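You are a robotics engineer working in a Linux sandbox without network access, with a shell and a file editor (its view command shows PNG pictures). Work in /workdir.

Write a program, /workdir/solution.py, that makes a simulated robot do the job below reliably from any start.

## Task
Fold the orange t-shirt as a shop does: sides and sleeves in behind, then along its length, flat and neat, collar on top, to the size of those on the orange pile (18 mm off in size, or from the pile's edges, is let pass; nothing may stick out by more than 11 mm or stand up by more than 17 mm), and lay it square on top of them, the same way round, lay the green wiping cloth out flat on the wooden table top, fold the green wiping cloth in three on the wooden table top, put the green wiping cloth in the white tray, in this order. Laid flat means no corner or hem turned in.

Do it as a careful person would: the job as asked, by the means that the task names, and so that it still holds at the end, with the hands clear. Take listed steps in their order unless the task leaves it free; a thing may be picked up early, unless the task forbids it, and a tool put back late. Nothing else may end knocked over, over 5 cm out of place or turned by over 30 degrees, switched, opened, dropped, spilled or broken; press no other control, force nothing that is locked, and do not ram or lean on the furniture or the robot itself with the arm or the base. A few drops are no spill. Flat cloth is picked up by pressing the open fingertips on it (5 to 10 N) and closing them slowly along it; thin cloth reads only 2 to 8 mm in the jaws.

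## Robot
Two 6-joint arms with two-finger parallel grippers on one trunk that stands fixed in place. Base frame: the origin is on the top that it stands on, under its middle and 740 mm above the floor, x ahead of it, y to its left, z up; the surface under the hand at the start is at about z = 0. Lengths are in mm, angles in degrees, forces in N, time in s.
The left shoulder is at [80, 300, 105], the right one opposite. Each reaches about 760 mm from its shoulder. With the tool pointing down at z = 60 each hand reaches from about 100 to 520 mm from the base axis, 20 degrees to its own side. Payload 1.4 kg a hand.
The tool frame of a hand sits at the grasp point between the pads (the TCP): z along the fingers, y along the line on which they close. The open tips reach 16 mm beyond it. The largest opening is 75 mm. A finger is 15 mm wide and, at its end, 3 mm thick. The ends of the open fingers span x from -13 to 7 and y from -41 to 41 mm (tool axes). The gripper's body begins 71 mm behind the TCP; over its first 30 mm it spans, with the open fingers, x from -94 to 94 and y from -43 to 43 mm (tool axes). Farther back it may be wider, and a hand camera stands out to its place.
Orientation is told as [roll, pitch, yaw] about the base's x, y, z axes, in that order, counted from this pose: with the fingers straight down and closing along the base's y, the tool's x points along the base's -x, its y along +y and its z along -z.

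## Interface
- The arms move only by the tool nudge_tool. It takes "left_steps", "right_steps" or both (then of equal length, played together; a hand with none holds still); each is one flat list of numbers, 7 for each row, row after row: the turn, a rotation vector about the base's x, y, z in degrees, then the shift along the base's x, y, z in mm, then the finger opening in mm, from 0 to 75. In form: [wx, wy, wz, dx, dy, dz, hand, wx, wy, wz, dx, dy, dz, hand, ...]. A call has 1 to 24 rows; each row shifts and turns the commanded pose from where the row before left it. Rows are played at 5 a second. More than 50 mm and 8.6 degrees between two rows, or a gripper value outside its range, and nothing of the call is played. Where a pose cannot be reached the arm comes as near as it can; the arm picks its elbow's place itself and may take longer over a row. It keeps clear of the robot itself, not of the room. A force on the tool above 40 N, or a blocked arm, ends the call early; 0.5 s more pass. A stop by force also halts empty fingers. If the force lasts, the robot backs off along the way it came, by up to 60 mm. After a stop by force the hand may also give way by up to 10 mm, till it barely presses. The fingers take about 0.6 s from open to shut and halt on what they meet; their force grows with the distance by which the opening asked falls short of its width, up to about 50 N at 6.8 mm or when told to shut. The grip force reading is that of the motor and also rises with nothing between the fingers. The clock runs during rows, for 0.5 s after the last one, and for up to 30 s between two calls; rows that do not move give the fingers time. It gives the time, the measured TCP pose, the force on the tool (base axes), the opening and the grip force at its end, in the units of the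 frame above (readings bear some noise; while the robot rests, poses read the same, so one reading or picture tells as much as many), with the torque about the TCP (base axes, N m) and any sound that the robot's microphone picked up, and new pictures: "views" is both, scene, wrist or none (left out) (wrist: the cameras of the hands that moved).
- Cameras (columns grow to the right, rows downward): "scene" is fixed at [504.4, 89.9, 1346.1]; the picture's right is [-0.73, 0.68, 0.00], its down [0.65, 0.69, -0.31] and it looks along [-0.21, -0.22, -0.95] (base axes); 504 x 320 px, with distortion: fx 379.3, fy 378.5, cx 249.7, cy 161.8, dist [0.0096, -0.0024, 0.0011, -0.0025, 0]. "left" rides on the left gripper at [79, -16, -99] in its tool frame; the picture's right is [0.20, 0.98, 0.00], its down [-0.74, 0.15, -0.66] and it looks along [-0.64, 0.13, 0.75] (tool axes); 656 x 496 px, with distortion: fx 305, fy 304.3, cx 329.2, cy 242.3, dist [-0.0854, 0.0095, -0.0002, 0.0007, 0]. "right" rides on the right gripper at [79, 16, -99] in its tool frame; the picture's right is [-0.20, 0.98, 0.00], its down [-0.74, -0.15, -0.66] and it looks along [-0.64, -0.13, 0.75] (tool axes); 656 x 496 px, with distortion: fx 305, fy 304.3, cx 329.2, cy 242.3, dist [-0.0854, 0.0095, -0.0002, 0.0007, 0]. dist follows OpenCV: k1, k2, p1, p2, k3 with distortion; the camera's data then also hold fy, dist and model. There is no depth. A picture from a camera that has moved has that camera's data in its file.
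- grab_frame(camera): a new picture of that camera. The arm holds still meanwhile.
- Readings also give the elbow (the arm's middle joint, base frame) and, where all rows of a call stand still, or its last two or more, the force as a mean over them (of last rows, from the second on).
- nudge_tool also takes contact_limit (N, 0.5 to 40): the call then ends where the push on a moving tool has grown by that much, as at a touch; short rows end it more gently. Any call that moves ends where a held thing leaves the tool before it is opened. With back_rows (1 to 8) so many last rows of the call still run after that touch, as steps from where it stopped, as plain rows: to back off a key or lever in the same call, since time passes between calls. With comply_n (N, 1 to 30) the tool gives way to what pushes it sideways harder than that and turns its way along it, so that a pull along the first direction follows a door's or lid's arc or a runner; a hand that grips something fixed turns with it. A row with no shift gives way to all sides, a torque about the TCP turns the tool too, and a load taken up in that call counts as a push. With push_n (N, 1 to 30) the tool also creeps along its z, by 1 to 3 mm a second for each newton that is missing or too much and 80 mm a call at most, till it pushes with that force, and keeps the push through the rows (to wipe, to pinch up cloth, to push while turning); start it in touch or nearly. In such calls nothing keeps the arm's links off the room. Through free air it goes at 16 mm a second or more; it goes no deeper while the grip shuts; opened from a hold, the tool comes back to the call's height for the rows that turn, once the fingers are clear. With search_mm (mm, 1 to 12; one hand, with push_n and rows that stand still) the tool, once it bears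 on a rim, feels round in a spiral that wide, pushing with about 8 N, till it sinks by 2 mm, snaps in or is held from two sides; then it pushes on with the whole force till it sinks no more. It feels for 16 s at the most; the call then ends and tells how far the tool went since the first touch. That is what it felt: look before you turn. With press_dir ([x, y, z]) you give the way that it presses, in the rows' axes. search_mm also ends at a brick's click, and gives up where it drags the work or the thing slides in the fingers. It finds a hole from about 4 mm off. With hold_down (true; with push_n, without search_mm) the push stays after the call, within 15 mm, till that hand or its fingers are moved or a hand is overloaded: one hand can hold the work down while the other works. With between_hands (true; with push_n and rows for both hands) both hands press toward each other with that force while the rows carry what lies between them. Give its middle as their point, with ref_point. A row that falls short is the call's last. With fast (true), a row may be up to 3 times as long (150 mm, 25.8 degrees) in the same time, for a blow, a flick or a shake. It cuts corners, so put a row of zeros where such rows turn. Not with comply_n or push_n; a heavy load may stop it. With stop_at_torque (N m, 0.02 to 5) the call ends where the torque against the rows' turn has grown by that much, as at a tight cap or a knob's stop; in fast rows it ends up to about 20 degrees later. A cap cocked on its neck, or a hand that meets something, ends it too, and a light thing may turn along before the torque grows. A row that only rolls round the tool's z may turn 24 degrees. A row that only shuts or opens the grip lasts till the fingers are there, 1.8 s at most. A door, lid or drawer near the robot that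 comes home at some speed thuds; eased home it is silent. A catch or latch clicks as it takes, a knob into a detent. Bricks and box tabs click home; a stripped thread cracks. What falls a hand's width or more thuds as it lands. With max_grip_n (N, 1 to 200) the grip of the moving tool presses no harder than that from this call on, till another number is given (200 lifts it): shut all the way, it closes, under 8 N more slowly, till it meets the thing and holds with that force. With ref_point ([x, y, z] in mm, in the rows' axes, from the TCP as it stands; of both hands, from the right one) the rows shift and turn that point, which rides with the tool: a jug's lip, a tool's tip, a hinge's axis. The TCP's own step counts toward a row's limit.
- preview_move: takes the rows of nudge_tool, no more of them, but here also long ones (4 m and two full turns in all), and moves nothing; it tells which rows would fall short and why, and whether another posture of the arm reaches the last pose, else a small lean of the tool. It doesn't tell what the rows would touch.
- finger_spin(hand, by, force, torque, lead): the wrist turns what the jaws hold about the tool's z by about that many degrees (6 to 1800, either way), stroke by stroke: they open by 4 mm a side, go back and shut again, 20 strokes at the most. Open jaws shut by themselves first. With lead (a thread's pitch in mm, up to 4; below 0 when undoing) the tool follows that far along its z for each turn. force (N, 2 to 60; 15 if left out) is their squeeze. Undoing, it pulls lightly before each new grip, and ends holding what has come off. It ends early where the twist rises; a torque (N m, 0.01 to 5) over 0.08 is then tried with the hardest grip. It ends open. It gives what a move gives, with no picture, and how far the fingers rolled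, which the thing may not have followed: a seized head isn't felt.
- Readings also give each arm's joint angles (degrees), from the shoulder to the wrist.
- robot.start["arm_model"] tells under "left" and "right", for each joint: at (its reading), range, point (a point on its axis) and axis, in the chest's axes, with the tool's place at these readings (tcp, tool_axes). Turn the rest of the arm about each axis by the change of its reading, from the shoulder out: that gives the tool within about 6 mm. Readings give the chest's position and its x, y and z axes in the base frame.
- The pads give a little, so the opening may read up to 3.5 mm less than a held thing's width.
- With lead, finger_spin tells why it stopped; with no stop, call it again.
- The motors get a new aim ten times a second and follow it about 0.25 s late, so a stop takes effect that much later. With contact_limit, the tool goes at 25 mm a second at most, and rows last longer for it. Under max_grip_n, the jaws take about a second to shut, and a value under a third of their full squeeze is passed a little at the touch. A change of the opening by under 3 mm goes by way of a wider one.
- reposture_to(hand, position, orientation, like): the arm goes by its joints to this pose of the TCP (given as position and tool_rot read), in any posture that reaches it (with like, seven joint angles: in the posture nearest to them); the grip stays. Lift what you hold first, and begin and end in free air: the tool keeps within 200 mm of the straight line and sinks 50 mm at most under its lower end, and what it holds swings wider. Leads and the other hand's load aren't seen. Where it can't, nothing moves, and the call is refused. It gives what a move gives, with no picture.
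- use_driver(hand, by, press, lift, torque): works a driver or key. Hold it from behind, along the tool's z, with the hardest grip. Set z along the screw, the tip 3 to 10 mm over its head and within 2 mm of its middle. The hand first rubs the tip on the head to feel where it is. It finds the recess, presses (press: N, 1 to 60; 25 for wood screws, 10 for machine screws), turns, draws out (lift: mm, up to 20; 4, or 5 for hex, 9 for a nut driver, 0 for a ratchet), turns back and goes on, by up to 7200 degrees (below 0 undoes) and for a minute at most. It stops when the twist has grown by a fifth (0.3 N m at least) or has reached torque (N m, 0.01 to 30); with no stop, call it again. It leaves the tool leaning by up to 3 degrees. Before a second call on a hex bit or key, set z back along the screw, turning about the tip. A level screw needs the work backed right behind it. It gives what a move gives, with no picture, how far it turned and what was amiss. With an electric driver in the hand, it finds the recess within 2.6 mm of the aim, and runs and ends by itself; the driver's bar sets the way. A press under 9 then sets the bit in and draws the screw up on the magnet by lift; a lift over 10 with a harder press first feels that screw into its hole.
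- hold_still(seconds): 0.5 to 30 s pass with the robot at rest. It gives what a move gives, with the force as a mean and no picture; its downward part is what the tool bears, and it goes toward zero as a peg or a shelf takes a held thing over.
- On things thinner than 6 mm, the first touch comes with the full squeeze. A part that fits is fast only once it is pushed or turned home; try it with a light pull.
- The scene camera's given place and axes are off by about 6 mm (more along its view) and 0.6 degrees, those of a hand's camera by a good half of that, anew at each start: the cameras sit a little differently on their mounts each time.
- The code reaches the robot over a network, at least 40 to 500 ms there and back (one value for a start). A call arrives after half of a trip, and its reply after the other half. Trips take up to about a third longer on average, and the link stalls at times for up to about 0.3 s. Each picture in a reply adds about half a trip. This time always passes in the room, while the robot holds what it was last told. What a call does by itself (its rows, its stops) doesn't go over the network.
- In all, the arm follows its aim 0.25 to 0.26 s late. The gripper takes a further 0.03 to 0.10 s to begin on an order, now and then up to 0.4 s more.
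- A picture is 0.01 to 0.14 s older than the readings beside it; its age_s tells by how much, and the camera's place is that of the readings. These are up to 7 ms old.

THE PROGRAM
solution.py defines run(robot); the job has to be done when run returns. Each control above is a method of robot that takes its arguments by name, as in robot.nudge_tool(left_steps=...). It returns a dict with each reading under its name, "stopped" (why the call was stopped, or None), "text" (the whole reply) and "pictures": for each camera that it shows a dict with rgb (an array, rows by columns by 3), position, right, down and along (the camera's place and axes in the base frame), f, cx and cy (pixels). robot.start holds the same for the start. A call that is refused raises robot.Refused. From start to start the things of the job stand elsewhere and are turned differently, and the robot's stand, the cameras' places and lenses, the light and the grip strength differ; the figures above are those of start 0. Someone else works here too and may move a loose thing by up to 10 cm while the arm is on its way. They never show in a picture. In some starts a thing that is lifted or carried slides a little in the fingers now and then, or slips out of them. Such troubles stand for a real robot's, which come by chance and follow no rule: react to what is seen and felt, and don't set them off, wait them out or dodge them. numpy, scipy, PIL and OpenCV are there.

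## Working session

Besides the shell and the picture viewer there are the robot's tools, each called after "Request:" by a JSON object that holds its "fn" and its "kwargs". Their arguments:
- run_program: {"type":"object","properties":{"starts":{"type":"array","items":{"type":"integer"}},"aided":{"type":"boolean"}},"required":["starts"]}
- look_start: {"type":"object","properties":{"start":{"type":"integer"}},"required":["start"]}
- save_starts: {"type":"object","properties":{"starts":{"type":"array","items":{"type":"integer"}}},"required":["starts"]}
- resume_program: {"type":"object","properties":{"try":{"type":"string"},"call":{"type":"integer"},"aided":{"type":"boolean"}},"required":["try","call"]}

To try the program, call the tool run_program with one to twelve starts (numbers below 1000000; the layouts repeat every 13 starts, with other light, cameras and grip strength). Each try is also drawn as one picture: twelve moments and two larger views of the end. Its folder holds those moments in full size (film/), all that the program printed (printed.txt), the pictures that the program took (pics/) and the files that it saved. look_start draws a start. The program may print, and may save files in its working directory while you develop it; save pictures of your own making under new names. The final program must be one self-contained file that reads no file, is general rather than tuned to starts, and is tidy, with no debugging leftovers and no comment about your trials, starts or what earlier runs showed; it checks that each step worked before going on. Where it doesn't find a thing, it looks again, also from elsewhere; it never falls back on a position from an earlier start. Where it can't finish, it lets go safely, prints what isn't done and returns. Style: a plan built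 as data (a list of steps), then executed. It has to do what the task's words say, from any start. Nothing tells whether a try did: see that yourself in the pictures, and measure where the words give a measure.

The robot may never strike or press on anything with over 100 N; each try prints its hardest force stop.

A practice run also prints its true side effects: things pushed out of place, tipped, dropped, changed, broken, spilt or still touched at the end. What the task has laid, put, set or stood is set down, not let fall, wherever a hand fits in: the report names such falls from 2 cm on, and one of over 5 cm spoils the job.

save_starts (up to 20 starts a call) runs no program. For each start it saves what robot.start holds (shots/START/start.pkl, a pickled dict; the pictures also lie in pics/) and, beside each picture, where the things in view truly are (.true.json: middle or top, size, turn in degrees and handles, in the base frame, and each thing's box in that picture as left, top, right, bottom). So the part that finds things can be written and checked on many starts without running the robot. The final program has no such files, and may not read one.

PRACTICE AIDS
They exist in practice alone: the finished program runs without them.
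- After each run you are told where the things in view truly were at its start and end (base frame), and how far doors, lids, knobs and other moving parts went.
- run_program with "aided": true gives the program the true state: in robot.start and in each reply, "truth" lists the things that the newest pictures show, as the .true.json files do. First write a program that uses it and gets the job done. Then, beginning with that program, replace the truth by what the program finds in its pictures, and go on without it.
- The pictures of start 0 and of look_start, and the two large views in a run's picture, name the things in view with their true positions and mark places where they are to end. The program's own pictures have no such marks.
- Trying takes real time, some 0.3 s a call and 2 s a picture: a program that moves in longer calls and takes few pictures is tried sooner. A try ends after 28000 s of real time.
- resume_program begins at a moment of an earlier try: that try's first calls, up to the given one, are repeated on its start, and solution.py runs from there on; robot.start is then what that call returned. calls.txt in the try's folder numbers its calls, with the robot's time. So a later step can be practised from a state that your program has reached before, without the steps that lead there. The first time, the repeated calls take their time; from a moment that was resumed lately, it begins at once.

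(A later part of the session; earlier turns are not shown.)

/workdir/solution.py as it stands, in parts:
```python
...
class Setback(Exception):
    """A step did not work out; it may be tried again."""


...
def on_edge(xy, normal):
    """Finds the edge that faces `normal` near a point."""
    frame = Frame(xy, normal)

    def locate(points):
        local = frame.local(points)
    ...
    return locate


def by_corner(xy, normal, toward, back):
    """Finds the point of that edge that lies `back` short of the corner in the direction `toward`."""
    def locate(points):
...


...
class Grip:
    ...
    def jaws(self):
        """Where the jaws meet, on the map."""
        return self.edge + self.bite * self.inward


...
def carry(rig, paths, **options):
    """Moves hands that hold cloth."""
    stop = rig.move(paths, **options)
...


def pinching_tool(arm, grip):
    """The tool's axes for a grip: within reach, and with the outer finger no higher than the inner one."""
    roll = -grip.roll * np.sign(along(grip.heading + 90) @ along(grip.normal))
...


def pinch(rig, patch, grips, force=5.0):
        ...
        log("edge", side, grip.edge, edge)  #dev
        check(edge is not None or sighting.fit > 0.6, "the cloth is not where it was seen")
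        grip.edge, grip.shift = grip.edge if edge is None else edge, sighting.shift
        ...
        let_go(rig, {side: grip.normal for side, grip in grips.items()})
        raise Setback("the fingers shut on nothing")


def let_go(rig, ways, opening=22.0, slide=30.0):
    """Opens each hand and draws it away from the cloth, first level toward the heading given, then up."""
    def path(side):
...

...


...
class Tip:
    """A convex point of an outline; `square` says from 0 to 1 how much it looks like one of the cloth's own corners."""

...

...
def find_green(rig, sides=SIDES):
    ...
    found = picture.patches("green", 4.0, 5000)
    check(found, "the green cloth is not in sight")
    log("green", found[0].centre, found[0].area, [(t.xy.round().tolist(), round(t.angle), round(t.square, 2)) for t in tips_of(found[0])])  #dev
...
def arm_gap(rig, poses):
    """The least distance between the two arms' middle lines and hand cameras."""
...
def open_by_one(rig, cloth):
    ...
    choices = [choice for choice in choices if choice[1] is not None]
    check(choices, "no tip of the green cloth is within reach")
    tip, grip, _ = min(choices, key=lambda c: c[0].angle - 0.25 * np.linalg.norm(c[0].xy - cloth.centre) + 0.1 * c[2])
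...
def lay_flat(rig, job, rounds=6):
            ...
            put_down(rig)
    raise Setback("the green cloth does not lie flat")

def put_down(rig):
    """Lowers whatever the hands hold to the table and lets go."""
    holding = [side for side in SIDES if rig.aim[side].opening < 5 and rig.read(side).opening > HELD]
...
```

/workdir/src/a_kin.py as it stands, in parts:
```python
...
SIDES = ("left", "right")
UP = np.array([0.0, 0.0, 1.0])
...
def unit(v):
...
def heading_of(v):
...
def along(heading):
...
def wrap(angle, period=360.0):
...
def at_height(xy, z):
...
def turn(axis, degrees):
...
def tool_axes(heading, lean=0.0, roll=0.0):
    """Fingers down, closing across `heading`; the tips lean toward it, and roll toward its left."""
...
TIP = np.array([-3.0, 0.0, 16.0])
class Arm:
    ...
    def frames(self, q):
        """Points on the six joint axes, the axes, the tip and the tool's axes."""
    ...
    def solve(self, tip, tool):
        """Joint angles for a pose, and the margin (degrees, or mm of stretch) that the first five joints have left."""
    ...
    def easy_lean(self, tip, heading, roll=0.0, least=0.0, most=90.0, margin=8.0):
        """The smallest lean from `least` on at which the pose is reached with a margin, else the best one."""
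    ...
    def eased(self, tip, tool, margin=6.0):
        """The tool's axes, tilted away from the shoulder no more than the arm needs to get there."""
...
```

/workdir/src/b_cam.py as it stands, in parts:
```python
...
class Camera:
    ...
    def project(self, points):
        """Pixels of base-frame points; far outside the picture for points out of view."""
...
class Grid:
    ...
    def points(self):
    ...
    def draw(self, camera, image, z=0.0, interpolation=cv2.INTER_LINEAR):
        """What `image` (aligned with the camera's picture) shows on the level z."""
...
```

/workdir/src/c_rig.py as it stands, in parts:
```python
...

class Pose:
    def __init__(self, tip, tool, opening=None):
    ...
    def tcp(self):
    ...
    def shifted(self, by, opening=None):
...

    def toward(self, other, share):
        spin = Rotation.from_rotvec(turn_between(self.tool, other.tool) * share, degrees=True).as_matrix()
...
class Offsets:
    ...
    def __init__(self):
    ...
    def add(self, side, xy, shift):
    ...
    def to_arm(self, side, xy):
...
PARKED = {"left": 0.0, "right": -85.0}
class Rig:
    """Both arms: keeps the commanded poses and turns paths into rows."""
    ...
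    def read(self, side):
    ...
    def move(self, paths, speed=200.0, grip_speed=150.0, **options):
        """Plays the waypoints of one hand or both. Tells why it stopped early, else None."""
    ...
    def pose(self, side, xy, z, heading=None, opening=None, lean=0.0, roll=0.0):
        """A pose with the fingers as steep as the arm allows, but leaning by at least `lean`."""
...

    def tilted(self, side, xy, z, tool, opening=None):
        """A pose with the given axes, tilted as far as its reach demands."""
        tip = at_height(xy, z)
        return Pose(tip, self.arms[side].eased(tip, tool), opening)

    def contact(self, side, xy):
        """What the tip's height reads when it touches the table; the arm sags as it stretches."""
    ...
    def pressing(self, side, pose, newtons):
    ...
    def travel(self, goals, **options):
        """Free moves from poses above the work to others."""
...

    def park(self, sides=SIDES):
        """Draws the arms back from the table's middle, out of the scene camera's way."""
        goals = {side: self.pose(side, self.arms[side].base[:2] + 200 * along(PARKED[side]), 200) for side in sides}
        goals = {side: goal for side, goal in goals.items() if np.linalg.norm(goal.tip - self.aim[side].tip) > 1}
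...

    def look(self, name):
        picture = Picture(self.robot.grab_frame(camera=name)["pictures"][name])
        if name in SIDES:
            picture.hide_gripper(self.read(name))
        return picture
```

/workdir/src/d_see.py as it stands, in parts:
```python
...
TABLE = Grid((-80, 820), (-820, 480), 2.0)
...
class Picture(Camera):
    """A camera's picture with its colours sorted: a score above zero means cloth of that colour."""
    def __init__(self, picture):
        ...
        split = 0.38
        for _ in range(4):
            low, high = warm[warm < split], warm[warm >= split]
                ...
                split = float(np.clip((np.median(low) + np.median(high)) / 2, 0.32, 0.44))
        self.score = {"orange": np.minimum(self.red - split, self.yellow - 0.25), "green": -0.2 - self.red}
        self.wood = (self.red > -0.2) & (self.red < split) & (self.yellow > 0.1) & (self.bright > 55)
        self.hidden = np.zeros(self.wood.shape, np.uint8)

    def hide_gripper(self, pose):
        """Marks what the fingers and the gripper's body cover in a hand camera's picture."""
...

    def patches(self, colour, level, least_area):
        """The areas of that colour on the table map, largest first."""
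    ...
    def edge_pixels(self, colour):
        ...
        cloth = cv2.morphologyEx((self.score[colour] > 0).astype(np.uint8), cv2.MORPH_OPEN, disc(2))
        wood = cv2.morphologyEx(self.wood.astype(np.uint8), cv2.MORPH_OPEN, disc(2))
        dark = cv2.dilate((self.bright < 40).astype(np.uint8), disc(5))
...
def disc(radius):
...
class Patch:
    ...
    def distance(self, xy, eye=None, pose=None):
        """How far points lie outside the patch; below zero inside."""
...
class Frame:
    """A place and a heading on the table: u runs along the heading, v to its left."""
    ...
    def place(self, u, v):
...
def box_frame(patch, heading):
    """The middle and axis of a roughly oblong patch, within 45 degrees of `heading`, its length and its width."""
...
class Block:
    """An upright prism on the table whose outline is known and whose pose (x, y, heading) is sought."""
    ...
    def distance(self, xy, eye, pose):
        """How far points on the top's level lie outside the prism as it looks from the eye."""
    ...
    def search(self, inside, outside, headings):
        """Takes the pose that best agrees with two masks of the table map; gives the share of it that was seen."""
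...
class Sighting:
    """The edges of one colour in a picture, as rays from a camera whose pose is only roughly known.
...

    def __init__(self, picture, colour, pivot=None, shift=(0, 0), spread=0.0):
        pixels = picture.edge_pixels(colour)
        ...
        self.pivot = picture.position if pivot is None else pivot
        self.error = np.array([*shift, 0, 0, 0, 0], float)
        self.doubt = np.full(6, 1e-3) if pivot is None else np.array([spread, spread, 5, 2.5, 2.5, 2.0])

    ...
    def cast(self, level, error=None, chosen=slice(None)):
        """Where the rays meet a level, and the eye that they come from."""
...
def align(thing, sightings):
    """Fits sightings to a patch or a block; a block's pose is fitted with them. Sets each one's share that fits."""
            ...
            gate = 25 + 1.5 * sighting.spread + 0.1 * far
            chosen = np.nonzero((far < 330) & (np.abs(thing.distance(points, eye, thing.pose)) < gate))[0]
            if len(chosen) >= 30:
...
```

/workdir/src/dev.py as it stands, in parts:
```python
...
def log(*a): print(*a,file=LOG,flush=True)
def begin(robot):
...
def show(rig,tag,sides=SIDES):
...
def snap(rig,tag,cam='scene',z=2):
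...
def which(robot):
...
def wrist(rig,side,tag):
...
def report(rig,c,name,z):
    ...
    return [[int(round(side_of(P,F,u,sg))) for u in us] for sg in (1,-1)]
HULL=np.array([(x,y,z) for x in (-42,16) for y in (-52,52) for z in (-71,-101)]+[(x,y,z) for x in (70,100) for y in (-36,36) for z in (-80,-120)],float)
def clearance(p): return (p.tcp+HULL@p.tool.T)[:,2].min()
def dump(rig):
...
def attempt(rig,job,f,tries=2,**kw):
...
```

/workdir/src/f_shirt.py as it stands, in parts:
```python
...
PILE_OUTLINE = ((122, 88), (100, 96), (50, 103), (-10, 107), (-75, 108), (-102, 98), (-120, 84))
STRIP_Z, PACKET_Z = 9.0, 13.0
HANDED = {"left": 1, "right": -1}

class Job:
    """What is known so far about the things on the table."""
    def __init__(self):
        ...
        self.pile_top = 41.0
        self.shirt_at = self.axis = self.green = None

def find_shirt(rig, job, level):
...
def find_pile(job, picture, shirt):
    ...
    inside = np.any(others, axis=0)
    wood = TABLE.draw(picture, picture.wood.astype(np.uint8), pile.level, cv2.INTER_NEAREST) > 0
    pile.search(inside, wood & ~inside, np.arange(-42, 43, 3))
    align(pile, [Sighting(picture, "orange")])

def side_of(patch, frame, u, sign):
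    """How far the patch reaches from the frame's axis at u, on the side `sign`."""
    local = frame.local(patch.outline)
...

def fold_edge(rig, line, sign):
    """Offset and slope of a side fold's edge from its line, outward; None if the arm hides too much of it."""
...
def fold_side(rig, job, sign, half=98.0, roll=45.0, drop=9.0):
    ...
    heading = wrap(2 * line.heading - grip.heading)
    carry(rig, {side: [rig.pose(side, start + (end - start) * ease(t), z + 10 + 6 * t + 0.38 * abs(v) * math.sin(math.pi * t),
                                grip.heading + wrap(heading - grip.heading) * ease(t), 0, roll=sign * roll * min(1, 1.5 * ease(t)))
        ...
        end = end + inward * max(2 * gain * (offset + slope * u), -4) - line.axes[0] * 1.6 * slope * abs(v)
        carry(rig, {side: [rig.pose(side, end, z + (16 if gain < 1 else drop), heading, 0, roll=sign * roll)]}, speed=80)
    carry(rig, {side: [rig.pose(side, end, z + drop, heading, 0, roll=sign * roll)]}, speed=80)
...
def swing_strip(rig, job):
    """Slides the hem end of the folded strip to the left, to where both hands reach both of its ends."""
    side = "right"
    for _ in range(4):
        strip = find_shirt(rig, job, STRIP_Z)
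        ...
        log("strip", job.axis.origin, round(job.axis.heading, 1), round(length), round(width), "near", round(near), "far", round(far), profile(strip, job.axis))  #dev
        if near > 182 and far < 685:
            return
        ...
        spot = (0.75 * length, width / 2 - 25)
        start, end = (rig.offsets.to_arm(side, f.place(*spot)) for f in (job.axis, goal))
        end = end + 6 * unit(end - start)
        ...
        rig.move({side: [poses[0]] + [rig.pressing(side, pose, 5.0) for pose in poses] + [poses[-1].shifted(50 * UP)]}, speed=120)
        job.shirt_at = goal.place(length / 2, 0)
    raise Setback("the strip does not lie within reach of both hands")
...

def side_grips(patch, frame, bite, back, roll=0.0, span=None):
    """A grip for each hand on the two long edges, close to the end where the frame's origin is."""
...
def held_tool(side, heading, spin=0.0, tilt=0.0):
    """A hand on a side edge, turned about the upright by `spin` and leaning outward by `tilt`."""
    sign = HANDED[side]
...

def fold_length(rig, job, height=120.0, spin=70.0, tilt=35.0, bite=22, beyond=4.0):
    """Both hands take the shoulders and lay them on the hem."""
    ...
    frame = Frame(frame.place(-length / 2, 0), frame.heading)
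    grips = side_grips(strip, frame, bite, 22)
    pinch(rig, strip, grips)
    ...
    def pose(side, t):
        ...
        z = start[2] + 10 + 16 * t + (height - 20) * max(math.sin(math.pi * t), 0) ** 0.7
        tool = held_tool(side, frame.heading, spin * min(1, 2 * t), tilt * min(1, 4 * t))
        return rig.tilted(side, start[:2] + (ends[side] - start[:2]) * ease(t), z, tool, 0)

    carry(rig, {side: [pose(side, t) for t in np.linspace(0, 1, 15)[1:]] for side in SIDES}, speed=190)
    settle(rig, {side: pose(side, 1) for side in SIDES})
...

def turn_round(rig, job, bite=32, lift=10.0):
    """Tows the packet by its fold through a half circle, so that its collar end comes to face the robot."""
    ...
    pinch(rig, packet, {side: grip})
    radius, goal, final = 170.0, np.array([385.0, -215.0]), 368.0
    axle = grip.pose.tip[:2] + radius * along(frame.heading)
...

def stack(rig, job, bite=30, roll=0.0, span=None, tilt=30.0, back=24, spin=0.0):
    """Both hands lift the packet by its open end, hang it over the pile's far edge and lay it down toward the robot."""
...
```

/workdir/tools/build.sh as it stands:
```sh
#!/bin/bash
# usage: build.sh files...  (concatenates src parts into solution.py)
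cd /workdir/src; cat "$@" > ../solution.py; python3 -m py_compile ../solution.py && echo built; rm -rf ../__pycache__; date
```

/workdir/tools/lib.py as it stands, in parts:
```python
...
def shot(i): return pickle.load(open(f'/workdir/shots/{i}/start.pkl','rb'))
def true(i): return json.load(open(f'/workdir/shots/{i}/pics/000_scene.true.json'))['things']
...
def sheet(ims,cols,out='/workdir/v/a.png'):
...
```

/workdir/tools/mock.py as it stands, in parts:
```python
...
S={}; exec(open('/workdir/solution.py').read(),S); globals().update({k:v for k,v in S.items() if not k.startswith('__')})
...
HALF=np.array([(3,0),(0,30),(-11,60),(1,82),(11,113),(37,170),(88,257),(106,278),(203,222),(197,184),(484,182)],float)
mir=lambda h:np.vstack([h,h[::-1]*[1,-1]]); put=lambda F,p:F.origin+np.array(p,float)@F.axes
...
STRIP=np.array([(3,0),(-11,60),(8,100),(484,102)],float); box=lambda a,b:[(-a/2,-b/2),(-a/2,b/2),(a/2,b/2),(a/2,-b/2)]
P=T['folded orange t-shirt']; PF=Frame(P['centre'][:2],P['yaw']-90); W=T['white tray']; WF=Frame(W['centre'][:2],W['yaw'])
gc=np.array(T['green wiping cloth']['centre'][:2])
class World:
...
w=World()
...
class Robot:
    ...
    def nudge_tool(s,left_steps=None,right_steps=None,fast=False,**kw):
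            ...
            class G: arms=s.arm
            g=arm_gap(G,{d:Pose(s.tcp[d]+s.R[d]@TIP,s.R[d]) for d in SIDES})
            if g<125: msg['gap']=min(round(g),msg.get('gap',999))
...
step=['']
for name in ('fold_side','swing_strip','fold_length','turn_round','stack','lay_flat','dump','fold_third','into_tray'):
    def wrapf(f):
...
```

View /workdir/v/a.png

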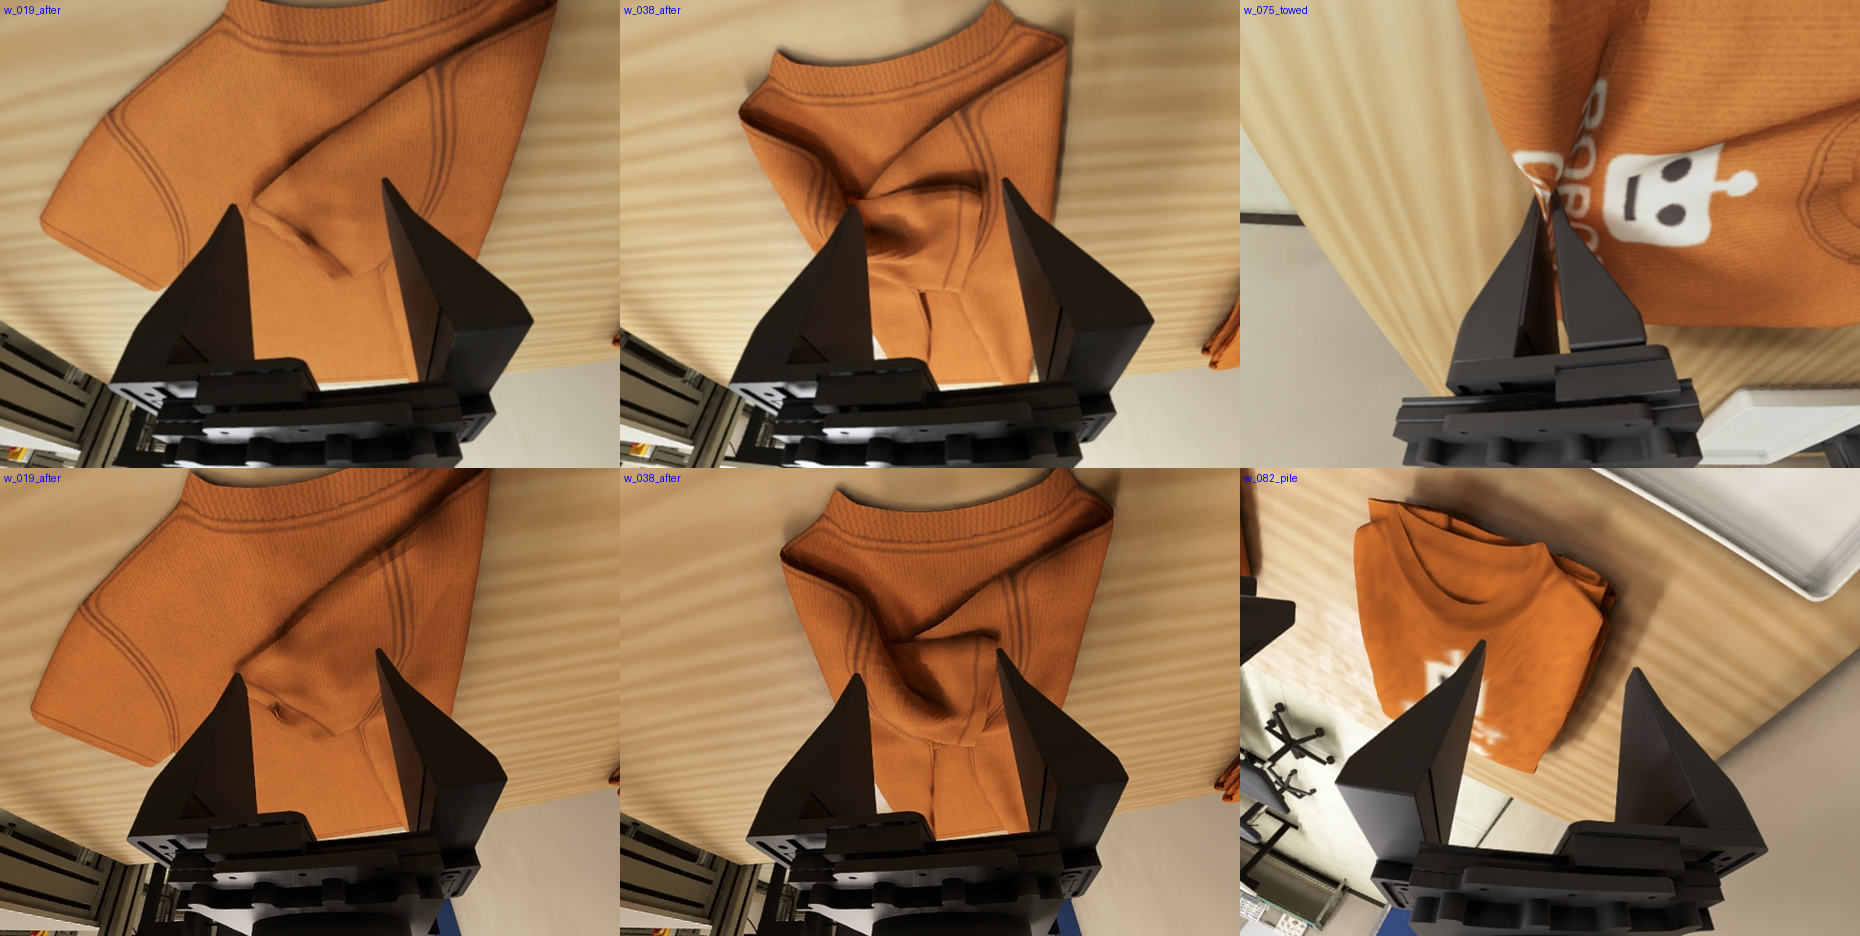

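```bash
cd /workdir; cp -r src old/src_013; python3 - <<'EOF'
import re
def sub(f,a,b,n=1):
    s=open(f).read(); assert s.count(a)>=1,(f,a); open(f,'w').write(s.replace(a,b) if n==0 else s.replace(a,b,n))
# rig
sub('src/c_rig.py','''    def toward(self, other, share):''','''    def above(self, floor):
        """The pose, raised if need be so that the gripper's body and camera stay above `floor`."""
        return self.shifted(max(floor - (self.tcp + HULL @ self.tool.T)[:, 2].min(), 0) * UP)

    def toward(self, other, share):''')
sub('src/c_rig.py','''class Pose:''','''HULL = np.array([(x, y, z) for x in (-42, 16) for y in (-52, 52) for z in (-71, -101)]
                + [(x, y, z) for x in (70, 100) for y in (-36, 36) for z in (-80, -120)], float)


class Pose:''')
sub('src/c_rig.py','''    def tilted(self, side, xy, z, tool, opening=None):
        """A pose with the given axes, tilted as far as its reach demands."""
        tip = at_height(xy, z)
        return Pose(tip, self.arms[side].eased(tip, tool), opening)''','''    def tilted(self, side, xy, z, tool, opening=None, floor=14.0):
        """A pose with the given axes, tilted as far as its reach demands, with the gripper's body above `floor`."""
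        tip = at_height(xy, z)
        return Pose(tip, self.arms[side].eased(tip, tool), opening).above(floor)''')
sub('src/c_rig.py','''    def park(self, sides=SIDES):
        """Draws the arms back from the table's middle, out of the scene camera's way."""
        goals = {side: self.pose(side, self.arms[side].base[:2] + 200 * along(PARKED[side]), 200) for side in sides}''','''    def park(self, headings=PARKED):
        """Draws the arms back from the table's middle, out of the scene camera's way."""
        goals = {side: self.pose(side, self.arms[side].base[:2] + 200 * along(heading), 200) for side, heading in headings.items()}''')
# seeing
sub('src/d_see.py','''    def __init__(self, picture, colour, pivot=None, shift=(0, 0), spread=0.0):''','''    def __init__(self, picture, colour, pivot=None, shift=(0, 0), spread=0.0, sag=0.0):''')
sub('src/d_see.py','''np.array([*shift, 0, 0, 0, 0], float)''','''np.array([*shift, -sag, 0, 0, 0], float)''')
sub('src/d_see.py','''np.array([spread, spread, 5, 2.5, 2.5, 2.0])''','''np.array([spread, spread, 2.0, 0.7, 0.7, 2.0])''')
sub('src/d_see.py','(far < 330)','(far < 260)')
sub('src/d_see.py','''"green": -0.2 - self.red}
        self.wood = (self.red > -0.2) & (self.red < split) & (self.yellow > 0.1) & (self.bright > 55)''','''"green": -0.2 - self.red}
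        self.wood = (self.red > -0.2) & (self.red < split) & (self.yellow > 0.1) & (self.bright > 55)
        tone = np.median((self.red + self.yellow)[self.wood & (self.yellow > 0.22)]) if self.wood.any() else 0.5
        self.score["white"] = np.minimum(np.minimum(0.6 * tone - self.red - self.yellow, self.red + 0.2), self.bright / 80 - 1)''')
sub('src/d_see.py','''        wood = cv2.morphologyEx(self.wood.astype(np.uint8), cv2.MORPH_OPEN, disc(2))''','''        wood = cv2.morphologyEx((self.wood & (cloth == 0)).astype(np.uint8), cv2.MORPH_OPEN, disc(2))''')
sub('src/dev.py','''HULL=np.array([(x,y,z) for x in (-42,16) for y in (-52,52) for z in (-71,-101)]+[(x,y,z) for x in (70,100) for y in (-36,36) for z in (-80,-120)],float)
''','')
EOF
cat > tools/t8.py <<'EOF'
exec(open('/workdir/tools/lib.py').read())
ims=[]
for i in range(40):
    st=shot(i); p=Picture(st['pictures']['scene']); T=[t for t in true(i) if t['name']=='white tray'][0]
    b=Block('white',((155,90),(-155,90)),0.,25.)
    inside=TABLE.draw(p,p.score['white'],20)>0
    wood=(TABLE.draw(p,p.wood.astype(np.uint8),20,cv2.INTER_NEAREST)>0)&~inside
    pts=TABLE.points(); on=(pts[...,0]>90)&(pts[...,0]<680)&(pts[...,1]<440)&(pts[...,1]>-740)
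    s=b.search(inside&on,wood,np.arange(0,180,4)); p0=b.pose.copy()
    sg=Sighting(p,'white'); align(b,[sg])
    print(i,round(s,2),p0-[*T['centre'][:2],T['yaw']],b.pose-[*T['centre'][:2],T['yaw']],round(sg.fit,2))
    if i<12:
        im=TABLE.draw(p,p.rgb,20); im[inside]=im[inside]//2+np.array([0,0,120],np.uint8); ims.append(im[150:,:330])
sheet(ims,6)
EOF
python3 tools/t8.py
```

```text
0 1.01 [-17.   2.   0.] [-17.    3.7  -1. ] 0.9
1 1.0 [  2.  -8. 181.] [  1.5  -3.6 179.1] 0.94
2 0.98 [-14.   2.  -1.] [-16.1  10.8  -0.5] 0.97
3 0.76 [16. 22. -6.] [21.  24.9 -0.8] 0.62
4 0.98 [  1.  16. 181.] [  0.5  17.3 179.7] 0.9
5 0.86 [18.  6. -6.] [12.1  1.9  1.1] 0.55
6 0.75 [  5.   9. 180.] [  3.5  11.4 177.6] 0.46
7 0.81 [10.  2. -6.] [10.   0.9 -9.7] 0.48
8 0.89 [-4.  6. -2.] [-6.8  6.1 -0.3] 0.84
9 0.93 [4. 6. 2.] [ 5.5  8.  -0. ] 0.8
10 0.96 [22. 14.  2.] [20.9 11.6 -0.3] 0.95
11 0.93 [-6. -6.  2.] [-4.6  2.  -0.4] 0.83
12 0.98 [-2.  2.  2.] [0.2 7.9 0.4] 0.94
13 0.92 [ 3. 10.  0.] [ 2.4 15.2  1.1] 0.97
14 0.98 [ -6.  28. 177.] [ -9.3  14.3 179.6] 0.79
15 0.79 [ 6. 10. -1.] [-0.8 23.3  0.2] 0.88
16 0.98 [ -4. -10.   2.] [ -3.1 -10.4   0.7] 0.94
17 0.99 [ -3.  -4. 181.] [ -1.2  -5.4 180.1] 0.94
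18 1.02 [-6.  2. -2.] [-6.2  5.6 -1.1] 0.85
19 0.88 [ -3.  17. 176.] [ -7.4  20.9 179.3] 0.83
20 0.95 [ 2.  2. -2.] [ 0.6 -0.1 -0.2] 0.8
21 0.9 [24. 18. -2.] [22.5 16.4 -0.4] 0.96
22 0.82 [  4. -10.  -2.] [ 1.7 -0.  -0.8] 0.89
23 0.92 [  2. -10.   2.] [  4.6 -14.1  -1. ] 0.7
24 1.03 [ -6. -10.  -2.] [ -6.8 -10.1  -0.2] 0.92
25 0.95 [  2. -10.   2.] [4.4 0.2 0.5] 0.8
26 0.83 [11. -6.  0.] [10.6 -4.3 -0. ] 0.86
27 0.94 [  2.  -4. 177.] [  0.4  -4.1 179.5] 0.72
28 0.89 [ 2. 10. -1.] [ 3.4 10.3 -0.6] 0.87
29 0.63 [ 8. 18.  6.] [19.2 26.8  0.9] 0.56
30 0.93 [ 13.   0. 181.] [ 13.8   1.9 179.9] 0.97
31 0.99 [ 2.  6. -6.] [-0.1  8.5 -2.4] 0.76
32 0.95 [  1.   1. 180.] [  1.8  18.2 180.8] 0.79
33 0.94 [-6. 18. -2.] [-7.3 16.6 -0.6] 0.84
34 0.84 [ 4.  2. -2.] [ 1.7  1.7 -0.6] 0.84
35 0.88 [  4. -10.  -2.] [ 0.7 -8.2 -0.2] 0.85
36 0.98 [22. 14. -2.] [19.2 19.6 -0.1] 0.73
37 0.83 [-2. 58. -6.] [ 1.1 56.7 -6.5] 0.57
38 1.0 [ 6.  6. -2.] [ 4.  13.3 -0.5] 0.8
39 1.01 [  3. -10.   0.] [ 2.4 -9.1 -0.5] 0.87
```

View /workdir/v/a.png

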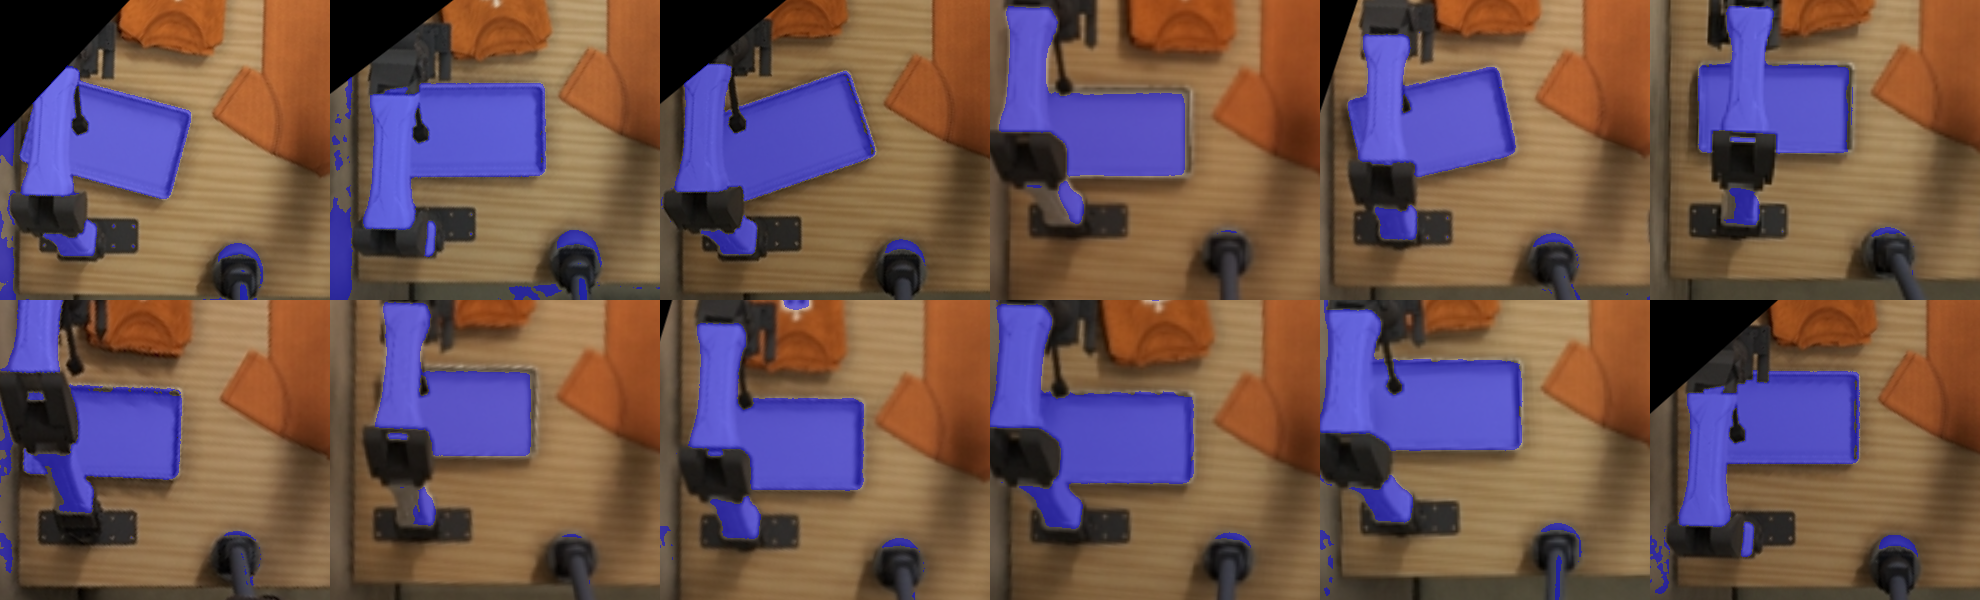

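```bash
cd /workdir; python3 - <<'EOF'
def sub(f,a,b,n=1):
    s=open(f).read(); assert s.count(a)>=1,(f,a); open(f,'w').write(s.replace(a,b) if n==0 else s.replace(a,b,n))
sub('src/c_rig.py','''            picture.hide_gripper(self.read(name))
        return picture''','''            picture.hide_gripper(self.read(name))
        else:
            for side in SIDES:
                picture.hide_arm(self.skeleton(side, self.read(side)))
        return picture''')
sub('src/c_rig.py','''    def look(self, name):''','''    def skeleton(self, side, pose):
        """Points along an arm's middle line, and on to its hand camera."""
        arm = self.arms[side]
        joints = arm.frames(arm.solve(pose.tip, pose.tool)[0])[0]
        chain = [*joints[1:5], pose.tip - 70 * pose.tool[:, 2], pose.tcp + pose.tool @ [70, 0, -100]]
        return np.vstack([np.linspace(a, b, 6) for a, b in zip(chain, chain[1:])])

    def look(self, name):''')
sub('src/d_see.py','''    def patches(self, colour''','''    def hide_arm(self, skeleton):
        radii = 55 * self.focal[0] / np.linalg.norm(skeleton - self.position, axis=1)
        for pixel, radius in zip(self.project(skeleton), radii):
            cv2.circle(self.hidden, (int(pixel[0]), int(pixel[1])), int(radius), 1, -1)

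    def mapped(self, mask, level):
        """A mask of the picture on the table map, without what the robot hides."""
        return TABLE.draw(self, (mask & (self.hidden == 0)).astype(np.uint8), level, cv2.INTER_NEAREST) > 0

    def patches(self, colour''')
EOF
cat > src/e_hand.py <<'EOF'


# ---------------------------------------------------------------- handling

HOVER = 42.0
HELD = 0.6
HANDED = {"left": 1, "right": -1}


class Setback(Exception):
    """A step did not work out; it may be tried again."""


def check(condition, otherwise):
    if not condition:
        raise Setback(otherwise)


def ease(t):
    return (1 - math.cos(math.pi * t)) / 2


def on_edge(xy, normal):
    """Finds the edge that faces `normal` near a point."""
    frame = Frame(xy, normal)

    def locate(points):
        local = frame.local(points)
        near = local[(np.abs(local[:, 1]) < 14) & (np.abs(local[:, 0]) < 30), 0]
        return frame.place(np.median(near), 0) if len(near) >= 5 else None
    return locate


def by_corner(xy, normal, toward, back):
    """Finds the point of that edge that lies `back` short of the corner in the direction `toward`."""
    def locate(points):
        edge = on_edge(xy - 12 * along(toward), normal)(points)
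        if edge is None:
            return None
        end = on_edge(edge - 24 * along(normal) + (back + 12) * along(toward), toward)(points)
        return edge + (12 if end is None else (end - edge) @ along(toward) - back) * along(toward)
    return locate


def at_tip(xy, normal, inset):
    """Finds the point `inset` inside the outermost one toward `normal` near a point."""
    def locate(points):
        near = points[np.linalg.norm(points - xy, axis=1) < 35]
        reach = near @ along(normal)
        return near[reach > reach.max() - 2].mean(axis=0) - inset * along(normal) if len(near) >= 12 else None
    return locate


class Grip:
    """A pinch: the inner finger rests `bite` inside an edge point, and the outer one comes to it from `outside` that point."""

    def __init__(self, edge, normal, bite, heading, locate=None, lean=None, outside=8.0):
        self.edge, self.normal, self.bite, self.heading = np.array(edge), normal, bite, heading
        self.locate, self.lean = locate or on_edge(edge, normal), lean
        self.span = (bite + outside) / abs(along(heading + 90) @ along(normal))
        self.pose = self.shift = None

    @property
    def jaws(self):
        """Where the jaws meet, on the map."""
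        return self.edge - self.bite * along(self.normal)


def side_of(patch, frame, u, sign):
    """How far the patch reaches from the frame's axis at u, on the side `sign`."""
    local = frame.local(patch.outline)
    return (local[np.abs(local[:, 0] - u) < 8, 1] * sign).max(initial=0)


def side_grips(patch, frame, way, bite, back, skews=(0, 0)):
    """A grip for each hand on the two side edges, `back` short of the far end (way +1) or of the near end (way -1)."""
    u, grips = way * ((frame.local(patch.outline)[:, 0] * way).max() - back), {}
    for (side, sign), skew in zip(HANDED.items(), skews):
        normal = frame.heading + 90 * sign
        edge = frame.place(u, sign * side_of(patch, frame, u - 16 * way, sign))
        grips[side] = Grip(edge, normal, bite, frame.heading + skew, by_corner(edge, normal, frame.heading + 90 - 90 * way, back))
    return grips


def sight(rig, side, colour):
    tip = rig.read(side).tip
    return Sighting(rig.look(side), colour, tip, *rig.offsets.at(side, tip), 0.6 * rig.contact(side, tip))


def learn(rig, side, sighting):
    log("reg", side, sighting.pivot, "pred", rig.offsets.at(side, sighting.pivot)[0], sighting.error, round(sighting.fit, 2))  #dev
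    if sighting.fit > 0.6:
        rig.offsets.add(side, sighting.pivot[:2] + sighting.shift, sighting.shift)


def carry(rig, paths, **options):
    """Moves hands that hold cloth."""
    stop = rig.move(paths, **options)
    show(rig, "carry", paths)  #dev
    check(stop is None, stop)


def settle(rig, goals, speed=80.0):
    """Corrects the hands once for what their readings lag behind the goals."""
    lag = {side: np.clip(rig.read(side).tip - goal.tip, -15, 15) * [1, 1, 0] for side, goal in goals.items()}
    if max(np.linalg.norm(v) for v in lag.values()) > 3:
        carry(rig, {side: [rig.aim[side].shifted(-lag[side])] for side in goals}, speed=speed)


def pinching_tool(arm, grip):
    """The tool's axes for a grip: within reach, and with the outer finger no higher than the inner one."""
    if grip.lean is not None:
        return tool_axes(grip.heading, grip.lean)
    low, high = (at_height(grip.jaws - grip.shift, z) for z in (5, HOVER + 15))
    tool = arm.eased(high, arm.eased(low, tool_axes(grip.heading)))
    if tool[2, 1] * np.sign(tool[:2, 1] @ along(grip.normal)) < 0.03:
        return tool
    return tool_axes(grip.heading, max(arm.easy_lean(tip, grip.heading, most=44) for tip in (low, high)))


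def pinch(rig, patch, grips, force=5.0, sure=True):
    """Takes hold of a cloth with one hand or both, and leaves in each grip the pose that holds it."""
    for side, grip in grips.items():
        grip.shift = rig.offsets.at(side, grip.jaws)[0]
    tools = {side: pinching_tool(rig.arms[side], grip) for side, grip in grips.items()}

    def pose(side, shut, height=0.0):
        grip, tool = grips[side], tools[side]
        outer = tool[:, 1] * np.sign(tool[:2, 1] @ along(grip.normal))
        opening = 0 if shut else grip.span
        xy = grip.jaws - grip.shift + opening * unit(outer[:2])
        return Pose(at_height(xy, rig.contact(side, xy) + height) - outer * opening / 2, tool, opening)

    stop = rig.travel({side: pose(side, False, HOVER) for side in grips})
    show(rig, "above", grips)  #dev
    check(stop is None, stop)
    for side, grip in grips.items():
        sighting = sight(rig, side, patch.colour)
        align(patch, [sighting])
        learn(rig, side, sighting)
        edge = grip.locate(sighting.cast(patch.level)[0])
        log("edge", side, grip.edge, edge, "head", round(grip.heading), "lean", grip.lean, "normal", round(grip.normal))  #dev
        check(edge is not None or sighting.fit > 0.6 or not sure, "the cloth is not where it was seen")
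        grip.edge, grip.shift = grip.edge if edge is None else edge, sighting.shift
    rig.move({side: [pose(side, False, 26), pose(side, False, 14)] for side in grips})
    lag = {side: np.clip(rig.read(side).tip - rig.aim[side].tip, -12, 12) * [1, 1, 0] for side in grips}
    rig.move({side: [pose(side, False).shifted(-lag[side]), rig.pressing(side, pose(side, False).shifted(-lag[side]), 0.8 * force)]
              for side in grips})
    show(rig, "press", grips); [wrist(rig, s, "press") for s in grips]  #dev
    rig.move({side: [rig.pressing(side, pose(side, True).shifted(-lag[side]), force)] for side in grips}, grip_speed=35, speed=60)
    show(rig, "shut", grips); [wrist(rig, s, "shut") for s in grips]  #dev
    for side, grip in grips.items():
        grip.pose = pose(side, True)
    rig.move({side: [grip.pose.shifted(8 * UP)] for side, grip in grips.items()})
    show(rig, "held", grips)  #dev
    if min(rig.read(side).opening for side in grips) < HELD:
        let_go(rig, {side: grip.normal for side, grip in grips.items()})
        raise Setback("the fingers shut on nothing")


def let_go(rig, ways, opening=22.0, slide=30.0):
    """Opens each hand and draws it away from the cloth, first level toward the heading given, then up."""
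    def path(side):
        start, way = rig.aim[side], at_height(along(ways[side]), 0)
        rise = abs(start.tool[2, 1]) * opening / 2
        return [start.shifted(way + rise * UP, opening), start.shifted(slide * way + (rise + 2) * UP, opening),
                start.shifted((slide + 6) * way + 55 * UP, opening)]

    if rig.move({side: path(side) for side in ways}, grip_speed=60, speed=120):
        rig.move({side: path(side) for side in ways}, grip_speed=60, speed=120)
    show(rig, "free", ways)  #dev


def put_down(rig):
    """Lowers whatever the hands hold to the table and lets go."""
    holding = [side for side in SIDES if rig.aim[side].opening < 5 and rig.read(side).opening > HELD]
    if holding:
        rig.move({side: [rig.tilted(side, rig.aim[side].tip[:2], 20, rig.aim[side].tool)] for side in holding})
        let_go(rig, {side: 90 * HANDED[side] for side in holding})
    low = [side for side in SIDES if rig.aim[side].tip[2] < 60]
    if low:
        rig.move({side: [rig.aim[side].shifted((65 - rig.aim[side].tip[2]) * UP, 22)] for side in low})


def slide(rig, side, start, end, spin=0.0, thickness=0.0):
    """Presses the shut fingertips on a cloth and draws it over the table."""
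    start, end = rig.offsets.to_arm(side, start), rig.offsets.to_arm(side, end)
    end, heading = end + 6 * unit(end - start), rig.arms[side].outward(start)
    poses = [rig.pose(side, xy, rig.contact(side, xy) + thickness, heading + t * spin, 0)
             for t in np.linspace(0, 1, 6) for xy in [start + (end - start) * t]]
    rig.travel({side: poses[0].shifted(50 * UP)})
    rig.move({side: [poses[0]] + [rig.pressing(side, pose, 5.0) for pose in poses] + [poses[-1].shifted(50 * UP)]}, speed=120)


def held_tool(side, heading, spin=0.0, tilt=0.0):
    """A hand on a side edge, turned about the upright by `spin` and leaning outward by `tilt`."""
    return turn(at_height(along(heading), 0), -HANDED[side] * tilt) @ tool_axes(heading + spin)


class Berth:
    """Where a folded cloth is to be laid: on a block, at the height `top`, with the hands' spin and tilt there."""

    def __init__(self, block, top, thickness, spins, tilts):
        self.block, self.top, self.thickness, self.spins, self.tilts = block, top, thickness, spins, tilts
        self.shifts = {}

    def pose(self, rig, side, u, v, z, opening=0):
        xy = self.block.frame.place(u, v)
        xy = xy - self.shifts.get(side, rig.offsets.at(side, xy)[0])
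        tool = held_tool(side, self.block.frame.heading, self.spins[side], self.tilts[side])
        return rig.tilted(side, xy, self.top + z + rig.contact(side, xy), tool, opening, self.top + self.thickness + 12)

    def survey(self, rig, u, v):
        """Each hand looks at the block from just above the place where it will let go."""
        goals = {side: self.pose(rig, side, u, sign * v, self.thickness + 45, 70) for side, sign in HANDED.items()}
        rig.travel({side: rig.pose(side, 0.75 * goal.tip[:2] + 0.25 * rig.arms[side].base[:2], 170, None, 70) for side, goal in goals.items()})
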